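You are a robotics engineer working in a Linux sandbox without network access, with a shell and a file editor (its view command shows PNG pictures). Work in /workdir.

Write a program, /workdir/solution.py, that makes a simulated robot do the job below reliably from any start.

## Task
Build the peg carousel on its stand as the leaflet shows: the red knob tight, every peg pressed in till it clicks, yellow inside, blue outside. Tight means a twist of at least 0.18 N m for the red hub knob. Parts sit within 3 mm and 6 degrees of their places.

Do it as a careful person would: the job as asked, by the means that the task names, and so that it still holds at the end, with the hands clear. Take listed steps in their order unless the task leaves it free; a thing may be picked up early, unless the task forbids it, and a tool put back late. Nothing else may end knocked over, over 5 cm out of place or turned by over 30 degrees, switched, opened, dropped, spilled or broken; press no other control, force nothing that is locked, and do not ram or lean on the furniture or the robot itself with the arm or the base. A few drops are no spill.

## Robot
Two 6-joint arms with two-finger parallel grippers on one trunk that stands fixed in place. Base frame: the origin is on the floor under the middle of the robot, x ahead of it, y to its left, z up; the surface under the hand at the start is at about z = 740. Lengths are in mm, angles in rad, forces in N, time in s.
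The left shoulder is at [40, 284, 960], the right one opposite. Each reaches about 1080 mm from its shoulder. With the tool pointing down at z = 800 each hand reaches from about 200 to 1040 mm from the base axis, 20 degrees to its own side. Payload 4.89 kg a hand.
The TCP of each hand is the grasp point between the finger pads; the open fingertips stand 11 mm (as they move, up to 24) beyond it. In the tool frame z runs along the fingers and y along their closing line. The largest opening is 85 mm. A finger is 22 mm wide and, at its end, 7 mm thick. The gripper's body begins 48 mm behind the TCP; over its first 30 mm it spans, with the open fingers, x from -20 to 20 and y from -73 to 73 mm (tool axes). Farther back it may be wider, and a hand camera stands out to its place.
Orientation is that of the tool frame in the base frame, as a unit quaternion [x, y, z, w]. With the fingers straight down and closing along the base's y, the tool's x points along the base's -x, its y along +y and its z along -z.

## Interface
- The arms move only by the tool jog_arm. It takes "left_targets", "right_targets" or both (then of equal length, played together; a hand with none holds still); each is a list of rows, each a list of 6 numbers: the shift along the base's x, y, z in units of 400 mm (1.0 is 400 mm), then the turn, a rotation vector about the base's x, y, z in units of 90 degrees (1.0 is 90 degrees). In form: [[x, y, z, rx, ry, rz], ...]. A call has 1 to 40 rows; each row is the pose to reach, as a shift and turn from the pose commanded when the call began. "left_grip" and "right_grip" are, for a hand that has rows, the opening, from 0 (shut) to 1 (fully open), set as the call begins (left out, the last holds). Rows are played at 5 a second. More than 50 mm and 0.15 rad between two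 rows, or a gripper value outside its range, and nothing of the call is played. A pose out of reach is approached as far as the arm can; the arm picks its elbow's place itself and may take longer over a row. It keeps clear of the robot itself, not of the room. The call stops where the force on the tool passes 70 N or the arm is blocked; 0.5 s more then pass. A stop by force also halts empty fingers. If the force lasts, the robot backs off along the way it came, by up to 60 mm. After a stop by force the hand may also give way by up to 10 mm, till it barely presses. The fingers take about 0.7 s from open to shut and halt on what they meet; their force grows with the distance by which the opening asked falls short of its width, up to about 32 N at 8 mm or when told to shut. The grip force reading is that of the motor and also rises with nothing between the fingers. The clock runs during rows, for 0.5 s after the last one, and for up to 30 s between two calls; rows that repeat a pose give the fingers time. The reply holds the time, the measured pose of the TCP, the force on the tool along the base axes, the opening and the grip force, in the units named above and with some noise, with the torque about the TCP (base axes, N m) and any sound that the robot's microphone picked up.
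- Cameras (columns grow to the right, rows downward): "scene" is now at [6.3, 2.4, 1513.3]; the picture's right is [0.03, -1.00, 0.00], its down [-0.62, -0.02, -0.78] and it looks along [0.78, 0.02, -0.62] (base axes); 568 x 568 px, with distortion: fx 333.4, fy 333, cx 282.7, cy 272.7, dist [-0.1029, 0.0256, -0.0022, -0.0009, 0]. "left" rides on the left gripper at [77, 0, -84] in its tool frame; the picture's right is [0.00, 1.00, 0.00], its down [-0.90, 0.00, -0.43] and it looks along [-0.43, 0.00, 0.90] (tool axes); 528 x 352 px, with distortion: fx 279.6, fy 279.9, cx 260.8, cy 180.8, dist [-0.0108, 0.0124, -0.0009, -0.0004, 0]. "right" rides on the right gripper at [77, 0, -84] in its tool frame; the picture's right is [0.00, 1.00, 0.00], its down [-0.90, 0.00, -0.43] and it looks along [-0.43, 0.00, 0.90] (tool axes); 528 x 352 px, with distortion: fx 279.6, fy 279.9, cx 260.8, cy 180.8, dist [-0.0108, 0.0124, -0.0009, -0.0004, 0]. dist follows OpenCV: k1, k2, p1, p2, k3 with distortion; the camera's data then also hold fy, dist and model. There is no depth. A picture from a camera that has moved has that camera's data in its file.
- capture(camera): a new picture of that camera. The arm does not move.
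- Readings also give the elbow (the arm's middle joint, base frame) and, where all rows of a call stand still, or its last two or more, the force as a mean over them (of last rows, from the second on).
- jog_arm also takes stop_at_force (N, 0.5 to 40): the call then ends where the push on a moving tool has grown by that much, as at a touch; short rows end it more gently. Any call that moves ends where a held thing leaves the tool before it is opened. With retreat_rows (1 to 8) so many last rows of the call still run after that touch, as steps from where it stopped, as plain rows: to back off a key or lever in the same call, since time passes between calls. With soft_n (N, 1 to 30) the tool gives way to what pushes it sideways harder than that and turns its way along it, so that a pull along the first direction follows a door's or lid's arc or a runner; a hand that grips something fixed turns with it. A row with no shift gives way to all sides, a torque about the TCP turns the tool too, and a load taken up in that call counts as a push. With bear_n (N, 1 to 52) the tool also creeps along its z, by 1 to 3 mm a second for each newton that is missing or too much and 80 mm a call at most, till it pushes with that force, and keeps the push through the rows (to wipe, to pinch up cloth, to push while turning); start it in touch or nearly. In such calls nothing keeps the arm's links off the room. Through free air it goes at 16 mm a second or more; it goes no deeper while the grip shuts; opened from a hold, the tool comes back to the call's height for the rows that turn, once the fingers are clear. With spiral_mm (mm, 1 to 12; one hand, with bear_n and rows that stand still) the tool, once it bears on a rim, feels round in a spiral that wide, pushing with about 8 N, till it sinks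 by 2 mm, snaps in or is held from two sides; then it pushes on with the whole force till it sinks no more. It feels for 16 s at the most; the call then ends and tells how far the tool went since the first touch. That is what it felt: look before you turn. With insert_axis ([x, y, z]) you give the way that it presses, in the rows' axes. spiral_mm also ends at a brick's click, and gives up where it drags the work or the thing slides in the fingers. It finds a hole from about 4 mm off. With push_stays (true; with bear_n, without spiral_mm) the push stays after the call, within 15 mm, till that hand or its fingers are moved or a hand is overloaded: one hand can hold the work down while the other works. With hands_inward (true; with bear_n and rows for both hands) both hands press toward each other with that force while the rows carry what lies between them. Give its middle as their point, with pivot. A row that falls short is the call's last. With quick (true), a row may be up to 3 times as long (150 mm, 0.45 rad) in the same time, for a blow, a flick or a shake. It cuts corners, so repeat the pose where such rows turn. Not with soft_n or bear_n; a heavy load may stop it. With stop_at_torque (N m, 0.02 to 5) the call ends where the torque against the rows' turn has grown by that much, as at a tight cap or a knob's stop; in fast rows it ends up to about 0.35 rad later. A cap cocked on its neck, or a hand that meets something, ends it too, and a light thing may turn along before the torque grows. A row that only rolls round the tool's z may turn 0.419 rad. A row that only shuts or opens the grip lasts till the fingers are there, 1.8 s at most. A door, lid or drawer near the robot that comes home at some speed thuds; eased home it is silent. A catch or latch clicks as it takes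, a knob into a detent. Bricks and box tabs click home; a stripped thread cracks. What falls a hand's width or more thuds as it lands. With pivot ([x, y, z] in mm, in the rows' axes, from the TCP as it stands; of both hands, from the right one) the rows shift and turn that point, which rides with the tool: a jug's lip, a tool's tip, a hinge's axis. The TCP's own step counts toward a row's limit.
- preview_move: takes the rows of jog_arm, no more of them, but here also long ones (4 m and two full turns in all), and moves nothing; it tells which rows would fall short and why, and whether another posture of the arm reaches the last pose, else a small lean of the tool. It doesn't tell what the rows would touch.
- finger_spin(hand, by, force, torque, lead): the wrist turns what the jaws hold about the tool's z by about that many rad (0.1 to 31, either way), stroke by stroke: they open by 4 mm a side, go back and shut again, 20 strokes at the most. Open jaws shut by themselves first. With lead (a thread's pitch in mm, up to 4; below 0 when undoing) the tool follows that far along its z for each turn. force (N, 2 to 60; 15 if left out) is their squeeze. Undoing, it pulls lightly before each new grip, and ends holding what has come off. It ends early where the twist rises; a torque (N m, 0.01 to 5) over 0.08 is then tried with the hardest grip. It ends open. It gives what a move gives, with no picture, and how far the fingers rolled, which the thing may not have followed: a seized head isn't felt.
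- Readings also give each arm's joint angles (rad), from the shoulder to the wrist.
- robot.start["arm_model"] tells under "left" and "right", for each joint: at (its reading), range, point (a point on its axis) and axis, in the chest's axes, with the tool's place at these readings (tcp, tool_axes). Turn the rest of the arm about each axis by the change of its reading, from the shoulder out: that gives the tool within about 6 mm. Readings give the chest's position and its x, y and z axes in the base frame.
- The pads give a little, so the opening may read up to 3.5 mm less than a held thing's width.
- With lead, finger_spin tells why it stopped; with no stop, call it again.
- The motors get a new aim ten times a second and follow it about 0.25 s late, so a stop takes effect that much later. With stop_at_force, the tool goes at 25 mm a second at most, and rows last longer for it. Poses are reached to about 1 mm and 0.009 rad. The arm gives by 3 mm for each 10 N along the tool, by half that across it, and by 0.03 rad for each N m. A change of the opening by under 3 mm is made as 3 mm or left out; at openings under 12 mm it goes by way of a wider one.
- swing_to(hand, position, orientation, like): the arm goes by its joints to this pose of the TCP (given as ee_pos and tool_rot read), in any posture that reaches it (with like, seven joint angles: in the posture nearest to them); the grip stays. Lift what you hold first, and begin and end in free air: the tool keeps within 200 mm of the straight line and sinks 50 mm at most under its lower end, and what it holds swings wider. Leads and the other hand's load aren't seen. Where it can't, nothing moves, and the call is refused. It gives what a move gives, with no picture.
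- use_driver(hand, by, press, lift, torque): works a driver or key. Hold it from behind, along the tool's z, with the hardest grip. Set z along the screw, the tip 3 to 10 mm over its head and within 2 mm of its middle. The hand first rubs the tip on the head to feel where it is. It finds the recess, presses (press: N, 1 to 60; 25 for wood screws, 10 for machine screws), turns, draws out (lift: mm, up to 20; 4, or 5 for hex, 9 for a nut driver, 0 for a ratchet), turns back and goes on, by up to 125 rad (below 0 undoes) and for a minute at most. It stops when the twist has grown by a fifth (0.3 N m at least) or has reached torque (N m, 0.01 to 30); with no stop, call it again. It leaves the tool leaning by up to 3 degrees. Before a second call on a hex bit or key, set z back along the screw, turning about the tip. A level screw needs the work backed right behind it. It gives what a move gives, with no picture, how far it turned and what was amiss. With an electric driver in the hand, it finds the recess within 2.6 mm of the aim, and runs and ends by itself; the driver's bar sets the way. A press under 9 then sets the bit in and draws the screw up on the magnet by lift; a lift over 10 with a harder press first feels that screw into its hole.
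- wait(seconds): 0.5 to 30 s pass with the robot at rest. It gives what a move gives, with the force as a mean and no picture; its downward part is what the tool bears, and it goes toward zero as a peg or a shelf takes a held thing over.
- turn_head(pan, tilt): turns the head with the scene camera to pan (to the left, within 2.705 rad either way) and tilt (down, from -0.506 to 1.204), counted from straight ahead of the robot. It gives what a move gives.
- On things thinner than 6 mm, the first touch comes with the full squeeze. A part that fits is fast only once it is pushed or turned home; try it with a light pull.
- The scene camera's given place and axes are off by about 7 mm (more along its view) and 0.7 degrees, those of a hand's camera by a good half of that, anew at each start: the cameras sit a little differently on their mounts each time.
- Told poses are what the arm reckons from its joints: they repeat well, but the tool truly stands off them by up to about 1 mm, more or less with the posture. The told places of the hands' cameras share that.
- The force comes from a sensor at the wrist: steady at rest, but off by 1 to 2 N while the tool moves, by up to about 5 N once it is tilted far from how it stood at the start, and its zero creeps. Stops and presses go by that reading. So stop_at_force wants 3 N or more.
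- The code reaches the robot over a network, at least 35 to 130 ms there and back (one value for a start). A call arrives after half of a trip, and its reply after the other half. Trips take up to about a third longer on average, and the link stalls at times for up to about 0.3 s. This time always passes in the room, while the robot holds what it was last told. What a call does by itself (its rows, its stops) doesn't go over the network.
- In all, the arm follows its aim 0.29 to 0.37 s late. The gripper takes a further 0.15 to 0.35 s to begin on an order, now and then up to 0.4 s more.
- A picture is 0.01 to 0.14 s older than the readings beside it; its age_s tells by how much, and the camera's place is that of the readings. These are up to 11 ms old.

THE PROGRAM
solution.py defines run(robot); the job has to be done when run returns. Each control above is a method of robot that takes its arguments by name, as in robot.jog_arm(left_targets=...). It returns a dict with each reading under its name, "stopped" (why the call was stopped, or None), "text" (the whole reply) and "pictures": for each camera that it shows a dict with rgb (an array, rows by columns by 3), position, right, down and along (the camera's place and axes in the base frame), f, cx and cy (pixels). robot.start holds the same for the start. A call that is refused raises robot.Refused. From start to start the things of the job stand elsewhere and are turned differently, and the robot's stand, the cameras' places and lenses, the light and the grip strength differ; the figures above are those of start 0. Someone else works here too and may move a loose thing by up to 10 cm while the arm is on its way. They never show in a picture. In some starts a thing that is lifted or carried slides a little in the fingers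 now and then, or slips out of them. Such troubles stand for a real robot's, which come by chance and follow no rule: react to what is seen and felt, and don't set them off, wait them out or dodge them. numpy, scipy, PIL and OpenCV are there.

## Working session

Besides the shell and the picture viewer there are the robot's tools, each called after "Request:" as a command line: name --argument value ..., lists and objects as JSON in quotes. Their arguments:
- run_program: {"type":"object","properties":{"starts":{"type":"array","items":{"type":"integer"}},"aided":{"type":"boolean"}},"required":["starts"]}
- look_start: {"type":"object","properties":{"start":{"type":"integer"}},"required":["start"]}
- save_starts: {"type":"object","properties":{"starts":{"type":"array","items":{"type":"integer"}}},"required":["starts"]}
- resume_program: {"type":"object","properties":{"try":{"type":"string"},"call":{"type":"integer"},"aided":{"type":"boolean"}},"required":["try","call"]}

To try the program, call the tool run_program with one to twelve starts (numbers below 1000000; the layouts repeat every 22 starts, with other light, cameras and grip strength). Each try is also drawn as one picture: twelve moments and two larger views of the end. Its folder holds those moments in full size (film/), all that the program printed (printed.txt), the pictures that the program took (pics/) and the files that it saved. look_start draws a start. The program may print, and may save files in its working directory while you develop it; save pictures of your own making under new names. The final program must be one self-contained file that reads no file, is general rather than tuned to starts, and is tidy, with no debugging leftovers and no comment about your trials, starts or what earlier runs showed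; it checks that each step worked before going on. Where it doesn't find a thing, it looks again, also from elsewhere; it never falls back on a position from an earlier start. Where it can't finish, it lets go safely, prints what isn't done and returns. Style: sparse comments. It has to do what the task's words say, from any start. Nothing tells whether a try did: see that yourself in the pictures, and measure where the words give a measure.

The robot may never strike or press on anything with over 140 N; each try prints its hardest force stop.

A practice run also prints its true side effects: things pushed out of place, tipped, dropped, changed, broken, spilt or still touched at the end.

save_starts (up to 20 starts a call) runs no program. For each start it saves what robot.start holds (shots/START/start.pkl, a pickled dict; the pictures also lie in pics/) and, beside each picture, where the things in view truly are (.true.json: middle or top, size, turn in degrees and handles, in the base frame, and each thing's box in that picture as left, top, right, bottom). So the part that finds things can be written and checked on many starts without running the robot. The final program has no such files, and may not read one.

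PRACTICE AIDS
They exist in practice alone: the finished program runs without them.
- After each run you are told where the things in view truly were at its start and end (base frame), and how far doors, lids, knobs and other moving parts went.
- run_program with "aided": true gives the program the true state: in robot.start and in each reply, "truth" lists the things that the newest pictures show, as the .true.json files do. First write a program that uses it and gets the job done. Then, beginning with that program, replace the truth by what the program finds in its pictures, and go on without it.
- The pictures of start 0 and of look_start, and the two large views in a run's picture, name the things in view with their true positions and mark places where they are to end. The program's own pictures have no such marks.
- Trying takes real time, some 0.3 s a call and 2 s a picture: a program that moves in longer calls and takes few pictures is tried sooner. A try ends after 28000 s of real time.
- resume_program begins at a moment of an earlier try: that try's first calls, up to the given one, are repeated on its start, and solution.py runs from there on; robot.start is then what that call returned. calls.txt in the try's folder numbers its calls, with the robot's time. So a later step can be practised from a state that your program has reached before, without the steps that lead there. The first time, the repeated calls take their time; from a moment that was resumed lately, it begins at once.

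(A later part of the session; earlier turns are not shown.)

```bash
cd /workdir && sed -n 520,1000p solution.py
```

```text
def softened(misses, scale):
    return np.sign(misses) * scale * np.sqrt(np.log1p((misses / scale) ** 2))


def fit_pose(match, pose, give, reaches=(5, 3, 2), axes=None):
    """Moves a pose till the edges that match(pose, reach) finds agree with it.

    give is how far it may be off along and about some axes, by default the base's, through its origin.
    Returns the pose, and the share of the edges sought that lie where it says.
    """
    before = frame(pose[:3, 3]) if axes is None else axes
    free = np.diag(np.array(give, float))[np.nonzero(give)]
    after, x = inverse(before) @ pose, np.zeros(len(free))

    def moved(x):
        return before @ frame(*(x @ free).reshape(2, 3)) @ after

    def misses(x):
        at = moved(x)
        return np.concatenate([e.misses(at) for e in edges])

    for reach in reaches:
        edges = match(moved(x), reach)
        if sum(len(e.points) for e in edges) < 12:
            return pose, 0.0
        x = least_squares(lambda x: np.r_[softened(misses(x), reach / 4), x], x, xtol=1e-4, ftol=1e-4).x
    return moved(x), (abs(misses(x)) < 1.3).sum() / sum(e.sought for e in edges)


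def calibrate(views, stand):
    """The camera's mount and the stand's place that make these views agree, and how well they do."""
    def placed(x):
        for view in views:
            view.remount(x[3:] / (1, 1, 1, 300, 300, 300))
        return shifted(stand, x[:3])

    def misses(x):
        pose = placed(x)
        return np.concatenate([e.misses(pose) for e in edges])

    x = np.zeros(9)
    for reach in (14, 14, 8, 4, 2, 2):
        pose = placed(x)
        edges = [ring_edges(view, pose, reach) for view in views]
        x = least_squares(lambda x: np.r_[softened(misses(x), reach / 5), 5 * x[2], 0.1 * x[3:]], x).x
    share = (abs(misses(x)) < 1.3).sum() / max(1, sum(e.sought for e in edges))
    return x[3:] / (1, 1, 1, 300, 300, 300), placed(x), share


def hub_yaw(views, stand):
    """The direction of a slot, from the six bright lugs between the slots."""
    points = stand[:3, 3] + np.stack([circle(radius, LUG_TOP, n=360) for radius in range(38, 43)])
    brightness = sum(view.sample(view.tone("lug"), points)[0].mean(0) for view in views)
    return np.angle(-brightness @ np.exp(6j * DEG * np.arange(360))) / 6


def white_balance(views, stand):
    """Channel gains that give the stand's wood its usual hue."""
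    points = apply(stand, np.stack([circle(radius, -RING_HEIGHT) for radius in (70, 115, 135)]))
    samples = [view.sample(view.rgb, points) for view in views]
    gain = WOOD / np.median(np.vstack([rgb[seen] for rgb, seen in samples]), axis=0)
    return gain / gain.mean()


def level_grid(centre, half, cell, z):
    steps = np.arange(-half, half + cell / 2, cell)
    x, y = np.meshgrid(centre[0] + steps, centre[1] + steps, indexing="ij")
    return np.stack([x, y, z + 0 * x], -1)


def ring_kernel(cell, *bands):
    n = int(bands[-1][1] / cell) + 1
    r = cell * np.hypot(*np.mgrid[-n:n + 1, -n:n + 1])
    kernel = sum((r >= low) & (r <= high) for low, high in bands).astype(np.float32)
    return kernel / kernel.sum()


def spot_stand(views):
    """The place that looks most like two dark rings on wood, and how much."""
    cell, score = 4.0, 0.0
    grid = level_grid((700, 0), 900, cell, TABLE + STAND_HEIGHT)
    for view in views:
        rgb, seen = view.sample(view.rgb, grid)
        wood = (seen * ramp((rgb[..., 0] - rgb[..., 2]) / (rgb.max(-1) + 30), 0, 0.3)).astype(np.float32)
        score = score + cv2.filter2D(wood, -1, ring_kernel(cell, (55, 83), (106, 143)))
        score = score - cv2.filter2D(wood, -1, ring_kernel(cell, (0, 35), (89, 101), (149, 161)))
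    best = np.unravel_index(score.argmax(), score.shape)
    return grid[best], score[best]


def peaks(score, least, apart):
    """Indices of the local maxima, the highest first."""
    found = np.argwhere((score >= cv2.dilate(score, np.ones((apart, apart), np.uint8))) & (score > least))
    return found[np.argsort(-score[tuple(found.T)])]


def ground_below(view, z, cell):
    along = view.pose[:3, 2]
    centre = view.eye + along * (view.eye[2] - z) / max(-along[2], 0.5)
    return level_grid(centre, min(1.2 * np.linalg.norm(centre - view.eye), 420), cell, z)


def spot_arms(view, level):
    """Poses at which three dark holes in white rims lie in line as an arm's do."""
    grid = ground_below(view, level + EYE_HEIGHT, 1.0)
    tone, seen = view.sample(view.tone("white"), grid)
    rim = ring_kernel(1.0, (4.8, 6.6))
    bright = cv2.filter2D(tone, -1, rim)
    uneven = np.sqrt(np.maximum(cv2.filter2D(tone ** 2, -1, rim) - bright ** 2, 0))
    score = seen * (bright - uneven - cv2.filter2D(tone, -1, ring_kernel(1.0, (0, 2.3))))
    holes = grid[tuple(peaks(score, 20, 9)[:60].T)]
    inner, outer = SOCKETS.values()
    poses = []
    for eye, end in itertools.permutations(holes, 2):
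        if abs(np.linalg.norm(end - eye) - outer) < 5:
            if np.linalg.norm(holes - eye - (end - eye) * inner / outer, axis=1).min() < 3:
                poses.append(flat(*eye[:2], level, np.arctan2(*(end - eye)[1::-1])))
    return poses


def spot_round(view, colour, radius, level, height):
    grid = ground_below(view, level + height / 2, 2.0)
    mask, seen = view.sample(view.masks[colour], grid)
    score = cv2.filter2D(mask * seen, -1, ring_kernel(2.0, (0, radius)))
    score -= cv2.filter2D(mask * seen, -1, ring_kernel(2.0, (radius + 8, radius + 14)))
    return [flat(*grid[i, j, :2], level) for i, j in peaks(cv2.GaussianBlur(score, (0, 0), 2), 0.45, 21)[:3]]


def best_match(grid, image, template, yaws):
    """The score and the pose at which a template, a function of x and y, fits an image of the grid best."""
    patch, best = level_grid((0, 0), 260, grid[1, 0, 0] - grid[0, 0, 0], 0), (0.0, None)
    for yaw in yaws:
        kernel = np.float32(template(*apply(flat(0, 0, 0, -yaw), patch).transpose(2, 0, 1)[:2]))
        score = cv2.filter2D(np.float32(image), -1, kernel / abs(kernel).sum(), borderType=cv2.BORDER_CONSTANT)
        if score.max() > best[0]:
            best = (score.max(), flat(*grid[np.unravel_index(score.argmax(), score.shape)], yaw))
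    return best


def spot_block(view, stand):
    def template(x, y):
        out = np.maximum(abs(x) - 100, abs(y) - 82)
        return -np.sign(out) * (abs(out) < 18)

    grid = ground_below(view, TABLE + BLOCK_HEIGHT, 4.0)
    block = np.maximum(view.masks["wood"], view.masks["blue"]) - view.masks["table"]
    for solid in SOLIDS["stand"]:
        view.paint(block, apply(stand, corners(solid)), 0)
    mask, seen = view.sample(block, grid)
    if (mask * seen > 0.5).sum() < 900:
        return []
    score, pose = best_match(grid, mask * seen, template, np.arange(-90, 90, 4) * DEG)
    return [shifted(pose, -BLOCK_HEIGHT * UP)] if score > 0.45 else []


def spot_leaflet(grid, paper, table, facing):
    """The leaflet's lower edge is a long line with the table before it and paper behind."""
    def template(x, y):
        behind, before = (x > 2) & (x < 30), (x < -2) & (x > -26)
        return (abs(y) < 208) * (1.0 * behind - before) - behind * (abs(abs(y) - 232) < 16)

    score, pose = best_match(grid, paper - table, template, facing + np.arange(-40, 41, 2) * DEG)
    return pose if score > 0.45 else None


HALF_SIZES = {"arm": (76, 7), "disc": (41, 41), "knob": (14, 14), "peg": (36, 7)}


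def votes(views, masks, points):
    return np.mean([np.multiply(*view.sample(mask, points)) for view, mask in zip(views, masks)], 0)


def spot_patch(grid, image, kind):
    """The score, up to 0.5, and the pose of the patch that is most like a part's size."""
    def template(x, y):
        out = np.maximum(abs(x) - HALF_SIZES[kind][0], abs(y) - HALF_SIZES[kind][1])
        inside, border = out <= 0, abs(out - 8) < 4
        return inside / inside.sum() - border / border.sum()

    return best_match(grid, image, template, np.arange(0, 180, 5) * DEG)


def spot_slanted(views, masks, near, kind):
    """For each of three slants, the pose along whose x a long part would best fill these masks."""
    heights = TABLE + np.arange(10, 150, 4)
    middles = level_grid(near, 48, 4.0, 0).reshape(-1, 1, 3) + heights[:, None] * UP
    middles = middles.reshape(-1, 3)[np.argsort(-votes(views, masks, middles), None)[:400]]
    along, poses = np.linspace(-1, 1, 13)[:, None] * (HALF_SIZES[kind][0], 0, 0), []
    for slant in (25, 45, 65):
        turns = [pose @ frame(turn=(0, slant * DEG, 0)) for pose in turned_round(np.eye(4), 36)]
        score = votes(views, masks, middles[:, None, None] + [apply(turn, along) for turn in turns]).mean(-1)
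        i, k = np.unravel_index(score.argmax(), score.shape)
        poses.append(shifted(turns[k], middles[i]))
    return poses


class Setback(Exception):
    """A step did not work, but may on another try. thing is what may not be where it was thought to be."""

    def __init__(self, what, thing=None):
        super().__init__(what)
        self.thing = thing


class Hand:
    def __init__(self, robot, side):
        self.robot, self.side, self.kin = robot, side, Kinematics(side)
        self.mount, self.gain = np.zeros(6), 1.0
        self.held = self.grip = None
        self.clicks = 0
        self.read(robot.start)
        self.aim = self.pose

    def read(self, reply):
        turn = Rotation.from_quat(reply[f"{self.side}_tool_rot"]).as_rotvec()
        self.pose = frame(reply[f"{self.side}_ee_pos"], turn)
        self.opening = reply[f"{self.side}_opening"]
        self.force = np.array(reply[f"{self.side}_wrist_force"], float)
        self.stopped = reply.get("stopped") or ""
        self.clicks += any(line.startswith("heard") and "snap" in line for line in reply.get("text", "").splitlines())
        if self.held:
            self.held.pose = self.pose @ self.grip

    def call(self, control, **arguments):
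        try:
            self.read(getattr(self.robot, control)(**arguments))
        except self.robot.Refused as refusal:
            raise Setback(f"the {self.side} arm refused a move: {refusal}") from refusal

    def play(self, path, opening=None, **options):
        """Runs through poses, and tells whether it got to the end."""
        if opening is not None:
            options[f"{self.side}_grip"] = float(np.clip(opening / 85, 0, 1))
        for first in range(0, len(path), 22):
            poses = np.array(path[first:first + 22])
            rows = np.c_[(poses[:, :3, 3] - self.aim[:3, 3]) / 400, turn_between(self.aim, poses) / (np.pi / 2)]
            self.call("jog_arm", **{f"{self.side}_targets": rows.tolist()}, **options)
            if self.stopped or "bear_n" in options:
                self.aim = self.pose
                return not self.stopped
            # Rows count from the commanded pose, which the measured one scatters about while the tool is unloaded.
            shift, turn = self.pose[:3, 3] - poses[-1, :3, 3], turn_between(poses[-1], self.pose)
            trust = 0.3 * (not options and np.linalg.norm(self.force) < 3.5)
            self.aim = shifted(poses[-1], trust * shift)
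            self.aim[:3, :3] = frame(turn=trust * turn)[:3, :3] @ self.aim[:3, :3]
        return True

    def spin(self, by, **options):
        self.call("finger_spin", hand=self.side, by=by, **options)
        self.aim = self.pose

    def line(self, goal, step=20.0, **options):
        return self.play(straight(self.aim, goal, step), **options)

    def set_opening(self, opening):
        self.play([self.aim], opening)

    def ease(self):
        """Takes the load off the tool by asking it to stay where it is."""
        self.line(shifted(self.pose, np.clip(self.force * 0.03, -1, 1)))

    def take(self, thing):
        self.held, self.grip = thing, inverse(self.pose) @ thing.pose

    def is_empty(self):
        return self.opening < 5

    def check_hold(self):
        if self.held and self.is_empty():
            raise Setback(f"the {self.held.name} has slipped out")

    def over(self, goal, height):
        """The tool's pose with the held part that high above a goal."""
        return shifted(goal, height * UP) @ inverse(self.grip)

    def look(self):
        picture = self.robot.capture(camera=self.side)["pictures"][self.side]
        return View(picture, self.pose, self.opening, self.mount, self.gain)

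    def load(self):
        """The gripper and what it holds, as balls in the tool frame."""
        balls = gripper_balls(self.opening)
        return np.vstack([balls, carried(self.grip, BALLS[self.held.kind])]) if self.held else balls

    def room(self, T, balls, obstacles):
        return min(obstacles.room(carried(T, balls)), obstacles.room(self.kin.links(T)))


STOCK = {("arm", "white"): 6, ("disc", "teal"): 1, ("knob", "red"): 1, ("peg", "yellow"): 6, ("peg", "blue"): 6}


class Bench:
    """What is known of the things on the table. Doubted ones count only as obstacles."""

    def __init__(self, stand):
        self.stand = Thing("stand", stand, "wood")
        self.things, self.doubted = [self.stand], []
        self.grid = level_grid(stand[:2, 3], 640, 4.0, TABLE)
        self.bare, self.paper = np.zeros((2, *self.grid.shape[:2]), np.float32)
        self.facing = np.arctan2(stand[1, 3], stand[0, 3])

    def all(self, kind, colour=None):
        return [t for t in self.things if t.kind == kind and colour in (None, t.colour)]

    def loose(self, kind, colour=None):
        return [t for t in self.all(kind, colour) if not t.fitted_to]

    def fitted(self, kind, colour=None):
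        return [t for t in self.all(kind, colour) if t.fitted_to]

    def missing(self):
        return [sort for sort, count in STOCK.items() if len(self.all(*sort)) < count]

    def doubt(self, thing):
        if thing in self.things:
            self.things.remove(thing)
            self.doubted.append(thing)

    def riders(self, base):
        if base.kind == "block":
            return [peg for peg in map(self.peg_in, self.holes()) if peg]
        return [t for t in self.things if t.fitted_to is base]

    def move(self, base, pose):
        """Gives a thing a new pose, along with what it carries."""
        for thing in self.riders(base):
            self.move(thing, pose @ inverse(base.pose) @ thing.pose)
        base.pose = pose

    def holes(self):
        return [block.pose @ flat(x, y, BLOCK_HEIGHT - STEM) for block in self.all("block") for x, y in BLOCK_HOLES]

    def peg_in(self, hole):
        return next((peg for peg in self.all("peg") if not peg.rest and gap_between(peg.pose, hole)[0] < 10), None)

    def map_ground(self, view):
        for ground, name in ((self.bare, "table"), (self.paper, "white")):
            mask, seen = view.sample(view.masks[name], self.grid)
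            np.maximum(ground, cv2.blur(mask * seen, (3, 3)), out=ground)

    def on_bare_table(self, points, margin):
        inside = cv2.distanceTransform(np.uint8(self.bare > 0.7), cv2.DIST_L2, 5) * 4.0
        return View.pick(inside, (points - self.grid[0, 0])[..., 1::-1] / 4.0) > margin

    def find_leaflet(self):
        pose = spot_leaflet(self.grid, self.paper * (1 - self.bare), self.bare, self.facing)
        if pose is not None:
            self.things.append(Thing("leaflet", pose, "white"))

    @staticmethod
    def cover(view, things, spare=1):
        """A mask of where these things show."""
        mask = np.zeros_like(view.clear)
        for thing in things:
            for body in BODIES[thing.kind]:
                points = apply(thing.pose, body)
                if ((points - view.eye) @ view.pose[:3, 2]).mean() > 20:
                    view.paint(mask, points, 1)
        return cv2.dilate(mask, np.ones((2 * spare + 1,) * 2, np.uint8))

    def hidden(self, view, thing):
        """A mask of what may stand between the camera and a thing."""
        def in_front(other):
            nearer = np.hypot(*(other.middle - view.eye)[:2]) < np.hypot(*(thing.middle - view.eye)[:2]) - 8
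            rise = other.middle[2] - thing.middle[2]
            return rise > (-40 if nearer and other.kind == thing.kind == "peg" else 6)

        return self.cover(view, [other for other in self.things if other is not thing and in_front(other)])

    def fit(self, views, thing, give, reaches=(5, 3, 2), axes=None, yaws=(0,)):
        """The pose near its known one that agrees best with these views, and how well it does."""
        masks = [self.hidden(view, thing) for view in views]
        if thing.kind == "knob" and not thing.rest:
            give, yaws = (*give[:5], 0.3), (0, -15, 15)

        def match(pose, reach):
            return [e for view, mask in zip(views, masks) for e in thing_edges(thing, view, pose, reach, mask)]

        fits = [fit_pose(match, thing.pose @ flat(0, 0, 0, yaw * DEG), give, reaches, axes) for yaw in yaws]
        return max(fits, key=lambda fit: fit[1])

    def in_view(self, view, thing, marks=None):
        marks = MARKS[thing.kind] if marks is None else marks
        hidden, seen = view.sample(self.hidden(view, thing), apply(thing.pose, marks))
        return (seen & (hidden < 0.5)).mean()

    @staticmethod
    def shows(view, thing, colour):
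        mask, seen = view.sample(view.masks[colour], apply(thing.pose, MARKS[thing.kind]))
        return (mask * seen).mean()

    @staticmethod
    def face_agrees(view, thing):
        """Whether holes show as the pose has it: an arm's sockets go right through, the knob's hole is below."""
        def hole_at(x, top):
            rings = (apply(thing.pose, circle(radius, top * upright, x)) for radius in (1.5, 5.5))
            inner, outer = (np.median(view.sample(view.rgb[..., 0], ring)[0]) for ring in rings)
            return inner < 0.75 * outer

        upright = thing.pose[2, 2] > 0
        if thing.kind not in ("arm", "knob") or abs(thing.pose[2, 2]) < 0.8:
            return True
        if thing.kind == "knob":
            return upright != hole_at(0, KNOB_HEIGHT)
        return any(hole_at(x, SOCKET_HEIGHT) for x in SOCKETS.values())

    @staticmethod
    def socket_shade(view, arm):
        """How dark a line shows between an arm's beam and its sockets, which stand proud on its top side only."""
        shade = 0.0
        for x in SOCKETS.values():
            side = np.sign(apply(inverse(arm.pose), view.eye)[0] - x)
            points = [[(x + side * r, y, SOCKET_HEIGHT) for y in (-1.5, 0, 1.5)] for r in np.arange(4, 19, 0.5)]
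            values, seen = view.sample(view.rgb[..., 2], apply(arm.pose, points))
            if seen.all():
                line = values.mean(1) + 1
                flanks = np.minimum(np.maximum.accumulate(line), np.maximum.accumulate(line[::-1])[::-1])
                shade = max(shade, (1 - line / flanks).max())
        return shade

    def notice(self, view):
        """Brings the things that stand upright on the table or in a hole up to date with a picture."""
        self.map_ground(view)
        for thing in self.loose("arm") + self.loose("disc") + self.loose("knob"):
            if self.shows(view, thing, "table") > 0.6:
                self.things.remove(thing)
        spotted = [Thing("arm", pose, "white") for pose in spot_arms(view, TABLE)]
        spotted += [Thing("disc", pose, "teal") for pose in spot_round(view, "teal", 44, TABLE, 4)]
        spotted += [Thing("knob", pose, "red") for pose in spot_round(view, "red", 15, TABLE, KNOB_HEIGHT)]
        spotted += [Thing("block", pose, "wood") for pose in spot_block(view, self.stand.pose)]
        for thing in spotted:
            if self.in_view(view, thing) > 0.8:
                thing.pose, share = self.fit([view], thing, (30, 30, 0, 0, 0, 0.3))
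                if share > 0.7 and self.face_agrees(view, thing):
                    self.enter(thing)
        self.notice_pegs(view, self.holes())
        self.notice_pegs(view, [arm.pose @ flat(x, 0, 9) for arm in self.fitted("arm") for x in SOCKETS.values()])

    def enter(self, new):
        known = sorted(self.loose(new.kind, new.colour), key=lambda old: np.linalg.norm(old.middle - new.middle))
        if new.kind == "block" and known:
            self.move(known[0], min(turned_round(new.pose, 2), key=lambda pose: gap_between(pose, known[0].pose)[1]))
        elif known and (new.kind != "arm" or np.linalg.norm(known[0].middle - new.middle) < 11):
            known[0].pose = new.pose
        else:
            self.things.append(new)

    def notice_pegs(self, view, holes):
        for hole, colour in itertools.product(holes, SOCKETS):
            peg = Thing("peg", hole, colour)
            if ("peg", colour) not in self.missing() or self.peg_in(hole):
                continue
            if self.shows(view, peg, colour) > 0.2 and self.in_view(view, peg) > 0.5:
                square = self.fit([view], peg, (1, 1, 1, 0.02, 0.02, 0))
                turned = self.fit([view], peg, (0.5, 0.5, 1, 0.02, 0.02, 0.2), yaws=range(0, 180, 30))
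                peg.pose, share = turned if turned[1] > square[1] + 0.12 else square
                if share > 0.75:
                    self.things.append(peg)

    def unexplained(self, view, colour, level):
        """A mask of where a colour shows over this level with no known thing to account for it."""
        known = [t for t in self.things if t.colour == colour or t.kind == "leaflet"]
        return view.masks[colour] * (1 - self.cover(view, known + [self.stand] * (level < TABLE + 50), 2))

    def spot_stray(self, views, kind, colour):
        """Where a part seems to lie on the table, the block or the stand, or None."""
        best = (0.17, None)
        for level, radius in ((TABLE, 650), (TABLE + BLOCK_HEIGHT, 650), (TABLE + STAND_HEIGHT, 230)):
            grid = ground_below(views[0], level + 8, 2.0)
            image = votes(views, [self.unexplained(view, colour, level) for view in views], grid)
            score, pose = spot_patch(grid, image * (np.linalg.norm(grid - self.stand.middle, axis=-1) < radius), kind)
            if score > best[0]:
                best = (score, pose)
        return best[1]

    def notice_stray(self, views, kind, colour, near):
        """Finds a part in any pose, from several views of the place where it fell."""
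        lying = self.spot_stray(views, kind, colour)
        spots, found = [near if lying is None else lying], []
```

```bash
cd /workdir && sed -n 1000,1450p solution.py
```

```text
        spots, found = [near if lying is None else lying], []
        if kind in ("arm", "peg"):
            masks = [self.unexplained(view, colour, float(near[2, 3])) for view in views]
            spots += spot_slanted(views, masks, near[:3, 3], kind)
        give = (10, 10, 10, 0.25 if kind == "disc" else 0.01, 0.25, 0.3)
        for spot, rest in itertools.product(spots, RESTS[kind][kind == "peg":]):
            for pose in turned_round(spot @ flat(0, 0, -8), 8 if kind == "knob" and abs(rest[2, 2]) < 0.5 else 2):
                part = Thing(kind, pose @ rest, colour)
                part.pose, share = self.fit(views, part, give, (12, 8, 5, 3, 2), spot)
                if sum(self.in_view(view, part) for view in views if self.face_agrees(view, part)) > 1.2:
                    found.append((share, part))
        share, part = max(found, key=lambda item: item[0], default=(0, None))
        if share > 0.55:
            self.things.append(part)


WIDTH = {"arm": 12.0, "disc": 31.0, "knob": 31.5, "peg": 12.0}
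OPEN = {"arm": 20.0, "disc": 44.0, "knob": 45.0, "peg": 24.0}
STANDOFF = {"arm": 30.0, "disc": 34.0, "knob": 30.0, "peg": 42.0}
LIFT = {"arm": 22.0, "disc": 36.0, "knob": 22.0, "peg": 19.0}
HANDLES = {"arm": [(18, 0, 12), (114, 0, 12), (0, 0, EYE_HEIGHT), (131, 0, SOCKET_HEIGHT)],
           "disc": np.vstack([circle(39, 3, n=16), circle(9, DISC_HEIGHT, n=6)]), "knob": circle(7, KNOB_HEIGHT, n=8),
           "peg": np.zeros((0, 3)), "block": box_points((-52, 0, 52), (-30, 30), (BLOCK_HEIGHT,))}
Way = namedtuple("Way", "cost part hand grasp goal")
Slide = namedtuple("Slide", "thing hand start stroke pushes")
HOVER = 8.0
BLOCK_LEEWAY = 38.0
SHUT = gripper_balls(0)
LEANS = np.arange(-55, 51, 5) * DEG
# How a fallen part is put down to bring it nearer to upright. An arm let go past its balance tips on by itself.
RIGHTED = {("arm", 1): laid("arm", 15, 39), ("arm", 2): laid("arm", 15, -39), ("arm", 3): laid("arm", 17, 129),
           ("knob", 1): RESTS["knob"][0], ("knob", 2): RESTS["knob"][1],
           ("peg", 1): RESTS["peg"][0], ("peg", 2): RESTS["peg"][0]}


def pinch(yaw, lean, lowest, level, width):
    """A tool pose with the fingers down to lowest, and their pads centred on the z axis at level."""
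    sin, cos, height = abs(np.sin(lean)), np.cos(lean), level - lowest
    back = -11 * cos - height * sin / cos
    front = min(-11 * cos + height * cos / max(sin, 1e-6), back + 22 / cos)
    tips = (-np.sign(lean) * (back + front) / 2, 0, lowest + 11 * sin)
    return flat(0, 0, 0, yaw) @ tool_pose(tips, 0, lean) @ flat(0, 0, -fingertip(width))


@cache
def grasps(kind, rest):
    """Tool poses in the frame of a part that rests in this way, and what speaks against each."""
    found, all_round = [], kind in ("disc", "knob") and not rest
    for lean, yaw in itertools.product(LEANS, np.arange(0, 2, 1 / 16 if all_round else 1) * np.pi):
        if all_round:
            found.append((pinch(yaw, lean, 5, 12, 31), 0))
        elif kind == "knob":
            head = apply(RESTS[kind][rest], MIDDLES[kind])
            found.append((tool_pose(head, yaw, lean) @ flat(0, 0, 2 - fingertip(31)), 0))
            found.append((pinch(yaw, lean, 2, 9, 31), 10))
        elif kind == "arm":
            grasp = pinch(yaw, lean, 9.5, 14, 12) if rest else pinch(yaw, lean, 2.5, 11, 12)
            found += [(flat(x, 0, 0) @ grasp, 2 * yaw + extra) for x, extra in ((-26, 0), (32, 30), (-43, 30))]
        elif rest:
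            places = ((16, 0, 0), (26, 0, 0), (0, 0, 0), (-14, 0, 0), (28, 5, 4), (28, -5, 4))
            found += [(flat(x, y, z) @ pinch(yaw, lean, 2, 11, 12), abs(x - 16) + 20 * z) for x, y, z in places]
        else:
            found += [(pinch(yaw, lean, lowest, lowest + 14, 12), lowest - 44) for lowest in (44, 55)]
    return inverse(RESTS[kind][rest]) @ np.array([pose for pose, _ in found]), np.array([cost for _, cost in found])


def backed(T, kind):
    """Where the open fingers stand before they slide over a thing."""
    along = T[..., :3, 2]
    return shifted(T, along * STANDOFF[kind] / np.minimum(along[..., 2:], -0.6))


def cheapest(cost):
    return np.unravel_index(cost.argmin(), cost.shape) if np.isfinite(cost).any() else None


class Reach:
    """What it costs each hand to hold a part with each grasp at each of some poses."""

    def __init__(self, planner, part, poses, upright=False, among=slice(None), without=()):
        self.hands, kind = planner.hands, part.kind
        self.grasps, cost = (values[among] for values in grasps(kind, part.rest))
        self.tools = np.array(poses)[:, None] @ self.grasps
        self.stages = np.array([self.tools, backed(self.tools, kind), shifted(self.tools, LIFT[kind] * UP)])
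        lean = np.arccos(np.minimum(-self.tools[..., 2, 2], 1)) / DEG
        self.cost = np.array([cost + lean + self.strain(hand) for hand in self.hands])
        self.cost[:, lean > (1 if upright else 62)] = np.inf
        self.obstacles = [planner.obstacles(hand, [part, *without], parked=True) for hand in self.hands]
        self.balls, self.checked = gripper_balls(OPEN[kind]), set()

    def strain(self, hand):
        q = hand.kin.joints(self.tools)
        within = hand.kin.reaches(self.stages, 0.05).all(0)
        strain = 30 * np.maximum(0.6 - q[..., 2], 0) + 4 * np.maximum(abs(q[..., 5]) - 1.6, 0) + abs(q[..., 5])
        return np.where(within, strain, np.inf)

    def confirm(self, h, p, g):
        """Whether an entry stands as it is; one that is cramped gets dearer."""
        if (h, p, g) in self.checked:
            return True
        self.checked.add((h, p, g))
        room = np.inf
        for T in self.stages[:, p, g]:
            if room > 0:
                room = min(room, self.hands[h].room(T, self.balls, self.obstacles[h]))
        if room < 1.5:
            self.cost[h, p, g] += 25 if room > 0 else np.inf
        return room >= 1.5

    def least(self):
        while (best := cheapest(self.cost)) and not self.confirm(*best):
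            pass
        return self.cost.min()

    def best_grasps(self, count=10):
        best = set()
        for h, cost in enumerate(self.cost):
            order = np.argwhere(np.isfinite(cost))[np.argsort(cost[np.isfinite(cost)])]
            found = set()
            for p, g in order:
                if len(found) < count and g not in found and (self.confirm(h, p, g) or np.isfinite(cost[p, g])):
                    found.add(g)
            best |= found
        return best


class Planner:
    def __init__(self, bench, hands):
        self.bench, self.hands = bench, hands

    @staticmethod
    def parked(hand):
        return tool_pose((400, 560 if hand.side == "left" else -560, 1100), 0)

    def obstacles(self, hand, without=(), parked=False):
        other = self.hands[self.hands[0] is hand]
        pose = self.parked(other) if parked else other.pose
        things = [t for t in self.bench.things + self.bench.doubted if t not in without and t is not hand.held]
        return Obstacles(things, np.vstack([carried(pose, other.load()), other.kin.links(pose)]))

    def route(self, hand, goal):
        """Rows to a pose that keep clear of everything, or None. The room asked for grows away from both ends."""
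        kin, balls, obstacles = hand.kin, hand.load(), self.obstacles(hand)
        ends = [(T, min(hand.room(T, balls, obstacles), 6) - 2) for T in (hand.aim, goal)]

        def clear(stops, margin):
            for a, b in zip(stops, stops[1:]):
                for T in kin.sweep(a, b, 0.5):
                    needed = min(room + margin / 180 * np.dot(gap_between(T, end), (1, 100)) for end, room in ends)
                    if hand.room(T, balls, obstacles) < min(needed, margin):
                        return False
            return True

        def way_up(T, level, margin):
            away = unit((T[:3, 3] - self.bench.stand.middle) * (1, 1, 0))
            for shift in (None, -50 * T[:3, 2], 40 * away + 15 * UP, 90 * away + 15 * UP, *circle(70, 5, n=12)):
                stops = [T] if shift is None else [T, shifted(T, shift)]
                stops += [kin.raised(stops[-1], level)] if level > stops[-1][2, 3] else []
                if kin.reaches(np.array(stops))[1:].all() and clear(stops, margin):
                    return stops
            return None

        for margin, height in itertools.product((22, 10), (0, 150, 200, 260, 330, 400)):
            up, down = (way_up(T, TABLE + height, margin) for T in (hand.aim, goal))
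            if up and down and clear([up[-1], down[-1]], margin):
                stops = up + down[::-1]
                return np.concatenate([kin.sweep(a, b, margin / 22) for a, b in zip(stops, stops[1:])] + [[goal]])
        return None

    def viewpoints(self, hand, point, distance, yaw=0.0, lean=0.0, aside=0.0, firm=1.0, unlike=()):
        """Tool poses that show a point, the best first. yaw counts from the line out of the shoulder."""
        out, hub = np.arctan2(*(point - hand.kin.shoulder)[1::-1]), self.bench.stand.middle
        poses, costs = [], []
        for y, l in itertools.product(np.arange(-165, 166, 15) * DEG, np.arange(-60, 61, 10) * DEG):
            centred = tool_pose(point, out + y, l)
            for tilt, farther in itertools.product((0, -0.2, 0.25), (0, 50, 110)):
                ray = unit(CAMERA_AXIS + (tilt, aside, 0))
                poses.append(shifted(centred, -centred[:3, :3] @ (CAMERA_PLACE + (distance + farther) * ray)))
                costs.append(firm * (abs(y - yaw) + abs(l - lean)) + abs(tilt) + farther / 200)
        poses = np.array(poses)
        sights = unit(poses[:, :3, 3] + poses[:, :3, :3] @ CAMERA_PLACE - point)
        costs += np.arccos(np.minimum(sights[:, 2], 1)) ** 2
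        for view in unlike:
            costs += 3 * np.maximum(0.45 - np.linalg.norm(sights - unit(view.eye - point), axis=1), 0)
        if point[2] < hub[2] - 30:
            past_rim = point + sights * (hub[2] - point[2]) / np.maximum(sights[:, 2:], 0.1) - hub
            costs += np.maximum(STAND_RADIUS + 45 - np.linalg.norm(past_rim, axis=1), 0) / 12
        poses = poses[np.argsort(costs)]
        balls, obstacles = gripper_balls(85), self.obstacles(hand)
        poses = poses[hand.kin.reaches(poses, 0.08) & (poses[:, 2, 3] > TABLE + 140)]
        return (T for T in poses if hand.room(T, balls, obstacles) > 24)

    def uncluttered(self, part, poses):
        clutter = Obstacles([t for kind in RESTS for t in self.bench.loose(kind) if t is not part])
        return [pose for pose in poses if clutter.room(carried(pose, BALLS[part.kind]), 1, -np.inf) > 0]

    def carry(self, part, goals, upright=False):
        """The best way to take a part to one of these poses, or None."""
        goals = self.uncluttered(part, goals)
        if not goals:
            return None
        here, there = Reach(self, part, [part.pose]), Reach(self, part, goals, upright)
        while best := cheapest(here.cost + there.cost):
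            h, p, g = best
            if here.confirm(h, 0, g) and there.confirm(h, p, g):
                return Way(here.cost[h, 0, g] + there.cost[best], part, self.hands[h], here.grasps[g], goals[p])
        return None

    def stopover(self, part, goals, upright=False):
        """Like carry, but to a resting place from which another grasp gets it to a goal."""
        goals = self.uncluttered(part, goals)
        taking = goals and Reach(self, part, [part.pose]).best_grasps()
        giving = taking and Reach(self, part, goals, upright).best_grasps()
        spots = giving and self.resting_places(part, RESTS[part.kind][part.rest])
        if not spots:
            return None
        among = sorted(taking | giving)
        here, between = Reach(self, part, [part.pose], among=among), Reach(self, part, spots, among=among)
        there = Reach(self, part, goals, upright, among)
        while True:
            first, second = here.cost + between.cost, between.cost + 2 * there.cost.min(1, keepdims=True)
            total = first.min((0, 2)) + second.min((0, 2)) + np.arange(len(spots)) * 10 / len(spots)
            if not np.isfinite(total).any():
                return None
            s = total.argmin()
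            (h, g), (h2, g2) = cheapest(first[:, s]), cheapest(second[:, s])
            if (here.confirm(h, 0, g) and there.confirm(h2, there.cost[h2, :, g2].argmin(), g2)
                    and between.confirm(h, s, g) and between.confirm(h2, s, g2)):
                return Way(total[s], part, self.hands[h], here.grasps[g], spots[s])

    def righting(self, part):
        """The next move toward standing a fallen part up again, or None."""
        if (part.kind, part.rest) not in RIGHTED:
            return None
        goals = self.resting_places(part, RIGHTED[part.kind, part.rest], 60.0)[:300]
        for alike in turned_round(part.pose, 8 if (part.kind, part.rest) == ("knob", 2) else 1):
            part.pose = alike
            if way := self.carry(part, goals):
                return way
        return self.stopover(part, goals)

    def clearing(self, part):
        """A way to take a peg that hems a part in to a hole farther off, or None."""
        def apart(pose):
            return round(np.linalg.norm(pose[:2, 3] - part.middle[:2]))

        pegs = [peg for peg in self.bench.loose("peg") if peg is not part and not peg.rest]
        pegs.sort(key=lambda peg: apart(peg.pose))
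        groups = (pegs[:count] for count in range(len(pegs) + 1))
        in_the_way = next((g for g in groups if Reach(self, part, [part.pose], without=g).least() < np.inf), [])
        for peg in reversed(in_the_way):
            holes = sorted(self.resting_places(peg, RESTS["peg"][0]), key=apart, reverse=True)
            for distance, poses in itertools.groupby(holes, apart):
                if distance > apart(peg.pose) + 10 and (way := self.carry(peg, list(poses))):
                    return way
        return None

    def resting_places(self, part, rest, spacing=35.0):
        """Free holes of the block for an upright peg, else free spots on the table, the nearest first."""
        bench = self.bench
        if rest is RESTS["peg"][0]:
            holes = [hole for hole in bench.holes() if not bench.peg_in(hole)]
            return self.uncluttered(part, [pose for hole in holes for pose in turned_round(hole, 8)])
        points = level_grid(bench.stand.middle, 480, spacing, TABLE).reshape(-1, 3)
        points = points[bench.on_bare_table(points, 30) & (np.linalg.norm(points[:, :2], axis=1) < 900)]
        points = points[np.argsort(np.linalg.norm(points - part.middle, axis=1))]
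        if not len(points):
            return []
        turns = 12 if part.kind == "arm" or part.rest else 4
        poses = np.array([pose @ rest for point in points for pose in turned_round(frame(point), turns)])
        balls, obstacles = BALLS[part.kind], Obstacles([t for t in bench.things if t is not part])
        spread = np.einsum("pij,bj->pbi", poses[:, :3, :3], balls[:, :3]) + poses[:, None, :3, 3]
        poses = poses[bench.on_bare_table(spread, 26).all(1)]
        return [pose for pose in poses if obstacles.room(carried(pose, balls), 35, -np.inf) >= 35]

    def touches(self, points, without=(), hands=None):
        """Hands, and poses in which their shut fingertips come down to one of these points, the best first."""
        options, angles = [], list(itertools.product(np.arange(-165, 166, 15) * DEG, np.arange(-60, 51, 5) * DEG))
        for hand, point in itertools.product(hands or self.hands, points):
            out = np.arctan2(*(point - hand.kin.shoulder)[1::-1])
            poses = np.array([shifted(pinch(out + yaw, lean, 0, 0.01, 0), point) for yaw, lean in angles])
            within = hand.kin.reaches(poses, 0.05) & hand.kin.reaches(shifted(poses, HOVER * UP), 0.05)
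            options += [(abs(lean) + abs(np.sin(yaw)) / 3 + abs(yaw) / 20, hand, pose)
                        for (yaw, lean), pose, ok in zip(angles, poses, within) if ok]
        obstacles = {hand: self.obstacles(hand, without, parked=True) for hand in self.hands}
        options.sort(key=lambda option: option[0])
        clear = ((hand, pose) for _, hand, pose in options
                 if all(hand.room(T, SHUT, obstacles[hand]) > 2 for T in (pose, shifted(pose, HOVER * UP))))
        return list(itertools.islice(clear, 40))

    def drag(self, part):
        """A way to slide a part, or its block, to where the part is easier to get at, or None."""
        bench, hub = self.bench, self.bench.stand.middle
        thing = next((block for block in bench.all("block") if part in bench.riders(block)), part)
        moving, home = [thing, *bench.riders(thing)], thing.pose
        others, balls = Obstacles([t for t in bench.things if t not in moving]), carried(home, BALLS[thing.kind])
        needed = min(others.room(balls, 5, -np.inf), 4) - 1
        tops = balls[:, :3] + balls[:, 3:] * UP
        handles = tops[tops[:, 2] > tops[:, 2].max() - 4][::2] if thing.rest else apply(home, HANDLES[thing.kind])
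        on_top = [(hand, start, False) for hand, start in self.touches(handles, [thing])]

        def prospect(pull):
            bench.move(thing, shifted(home, pull))
            cost = Reach(self, part, [part.pose]).least()
            distance = min(np.linalg.norm(part.middle - hand.kin.shoulder) for hand in self.hands)
            covered = max(STAND_RADIUS + 40 - np.linalg.norm(part.middle - hub), 0)
            bench.move(thing, home)
            return min(cost, 200) + distance / 5 + covered

        def allowed(pull):
            if thing is not part and np.linalg.norm(thing.dragged + pull) > BLOCK_LEEWAY:
                return False
            if thing.middle[2] > hub[2] and np.linalg.norm(thing.middle + pull - hub) > STAND_RADIUS - 20:
                return False
            return all(others.room(balls + np.r_[k / 5 * pull, 0], 5, -np.inf) > needed for k in range(1, 6))

        def from_behind(pull):
            points = thing.middle - np.arange(0, 120, 2)[:, None] * unit(pull)
            points[:, 2] = max((balls[:, 2] - balls[:, 3]).mean() + 5, TABLE + 3)
            gaps = (np.linalg.norm(points[:, None, :2] - balls[:, :2], axis=2) - balls[:, 3]).min(1)
            return [(hand, start, True) for hand, start in self.touches(points[gaps > 16][:1])]

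        lengths = (75, 40, 20) if thing is part and thing.middle[2] < TABLE + 20 else (22, 15)
        for pull in sorted(filter(allowed, np.vstack([circle(length, 0, n=12) for length in lengths])), key=prospect):
            for hand, start, pushes in from_behind(pull) + on_top if thing.rest else on_top:
                stroke = pull + 7 * pushes * unit(pull)
                path, obstacles = straight(start, shifted(start, stroke), 12), self.obstacles(hand, moving, parked=True)
                if (hand.kin.reaches(shifted(path, HOVER * UP)).all()
                        and all(hand.room(T, SHUT, obstacles) > 2 for T in [*path, shifted(path[-1], HOVER * UP)])):
                    return Slide(thing, hand, start, stroke, pushes)
        return None


# How far above its seat a part meets its pin, post or hole, and how far once it has gone on or in.
MOUTH = {"arm": PIN_TOP, "disc": POST_TOP - DISC_SEAT, "knob": POST_TOP - KNOB_SEAT + 1, "peg": STEM}
ENTERED = {"arm": 2.5, "disc": 2.5, "knob": 10.0, "peg": 8.0}


def has_entered(part, goal):
    offset = part.pose[:3, 3] - goal[:3, 3]
    return np.hypot(*offset[:2]) < 4 and abs(offset[2]) < ENTERED[part.kind] and gap_between(part.pose, goal)[1] < 0.22


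class Worker:
    """Looking, travelling and handling, common to all steps of the job."""

    def __init__(self, robot):
        self.robot = robot
        self.hands = [Hand(robot, side) for side in ("left", "right")]
        self.bench = self.planner = None

    def travel(self, hand, goal, opening=None):
        """Goes to a pose, with the fingers no wider on the way than need be."""
        widening = 0 if opening is None else opening - hand.opening
        if widening < -2:
            hand.set_opening(opening)
        path = self.planner.route(hand, goal)
        if path is None:
            raise Setback(f"the {hand.side} hand has no clear way")
        if not hand.play(path) or gap_between(hand.pose, goal)[0] > 5:
            hand.aim = hand.pose
            hand.check_hold()
            raise Setback(f"the {hand.side} hand was stopped on its way")
        if widening > 2:
            hand.set_opening(opening)

    def park(self, hand):
        if gap_between(hand.aim, Planner.parked(hand))[0] > 5:
            self.travel(hand, Planner.parked(hand))

    def make_way_for(self, hand):
        self.park(self.hands[self.hands[0] is hand])

    def nearer_hand(self, point):
        return min(self.hands, key=lambda hand: np.linalg.norm(point - hand.kin.shoulder))

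    def look_at(self, point, distance, hand=None, **wishes):
        """A list with one view of a point, or with none if no hand can be brought there."""
        hand = hand or self.nearer_hand(point)
        self.make_way_for(hand)
        for pose in itertools.islice(self.planner.viewpoints(hand, point, distance, **wishes), 5):
            if self.planner.route(hand, pose) is not None:
                self.travel(hand, pose, 85)
                return [hand.look()]
        return []

    def look_round(self, point, distance):
        views = []
        for yaw in (-70, 0, 70):
            views += self.look_at(point, distance, yaw=yaw * DEG, unlike=views)
        return views

    def look_aside(self, hand):
        """A view from a little to one side, or None if there is no room."""
        balls, obstacles = hand.load(), self.planner.obstacles(hand)
        for up, aside in itertools.product((0, 25), (22, -22)):
            pose = shifted(hand.aim, aside * hand.aim[:3, 1] + up * UP)
            if hand.kin.reaches(pose) and hand.room(pose, balls, obstacles) > 4 and hand.line(pose, 12):
                return hand.look()
        return None

    def find_stand(self):
        views = [View(self.robot.start["pictures"][hand.side], hand.pose, hand.opening) for hand in self.hands]
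        for (x, y, yaw), (hand, side) in itertools.product(((620, 400, 0), (620, 330, -0.7), (520, 520, 0.7)),
                                                           zip(self.hands, (1, -1))):
            place, score = spot_stand(views)
            if score > 0.4:
                self.bench = Bench(frame(place))
                self.planner = Planner(self.bench, self.hands)
                return
            hand.play(hand.kin.sweep(hand.aim, tool_pose((x, side * y, 1150), side * yaw, 40 * DEG)))
            views.append(hand.look())
        raise Setback("the stand is not to be seen")

    def calibrate(self, hand):
        """Finds the stand's pose, and how this hand's camera sits and shows colours."""
        stand, views = self.bench.stand, []
        for distance, yaw, lean, aside in ((300, 0, -20, 0.3), (300, -50, 0, -0.3), (220, -105, 0, 0.15),
                                           (210, 0, 10, 0.0), (300, 50, 0, 0.3), (220, 105, 0, -0.15)):
            views += self.look_at(stand.middle, distance, hand, yaw=yaw * DEG, lean=lean * DEG, aside=aside, firm=3)
        if len(views) < 3:
            raise Setback(f"the {hand.side} hand cannot get a look at the stand")
        mount, pose, share = calibrate(views, frame(spot_stand(views)[0]))
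        if share < 0.5:
            raise Setback("the stand is not where it seemed to be")
        hand.mount, hand.gain = mount, hand.gain * white_balance(views, pose)
        if self.bench.fitted("arm"):
            self.bench.move(stand, flat(*pose[:3, 3], yaw_of(stand.pose)))
            return
        far_right = self.bench.facing - 30 * DEG
        yaw = far_right + wrap(hub_yaw(views, pose) - far_right, 60 * DEG)
        stand.pose, _ = fit_pose(lambda at, reach: [shape_edges(view, at, LUGS, "lug", reach) for view in views],
                                 pose @ flat(0, 0, 0, yaw), (0, 0, 0, 0, 0, 0.05), (2, 1.5))
        for view in views:
            view.rgb *= np.float32(white_balance([view], pose))
            self.bench.map_ground(view)

    def around_stand(self, bearings, radius):
        angles = self.bench.facing + np.array(bearings) * DEG
        return [self.bench.stand.middle + (radius * np.cos(a), radius * np.sin(a), -STAND_HEIGHT) for a in angles]

    def survey(self, point, hand=None):
        views = self.look_at(np.r_[point[:2], TABLE], 330, hand, firm=0.15)
        for view in views:
            self.bench.notice(view)
        return views

    def get_bearings(self):
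        if not self.bench:
            self.find_stand()
        for hand, side in zip(self.hands[::-1], (-1, 1)):
```

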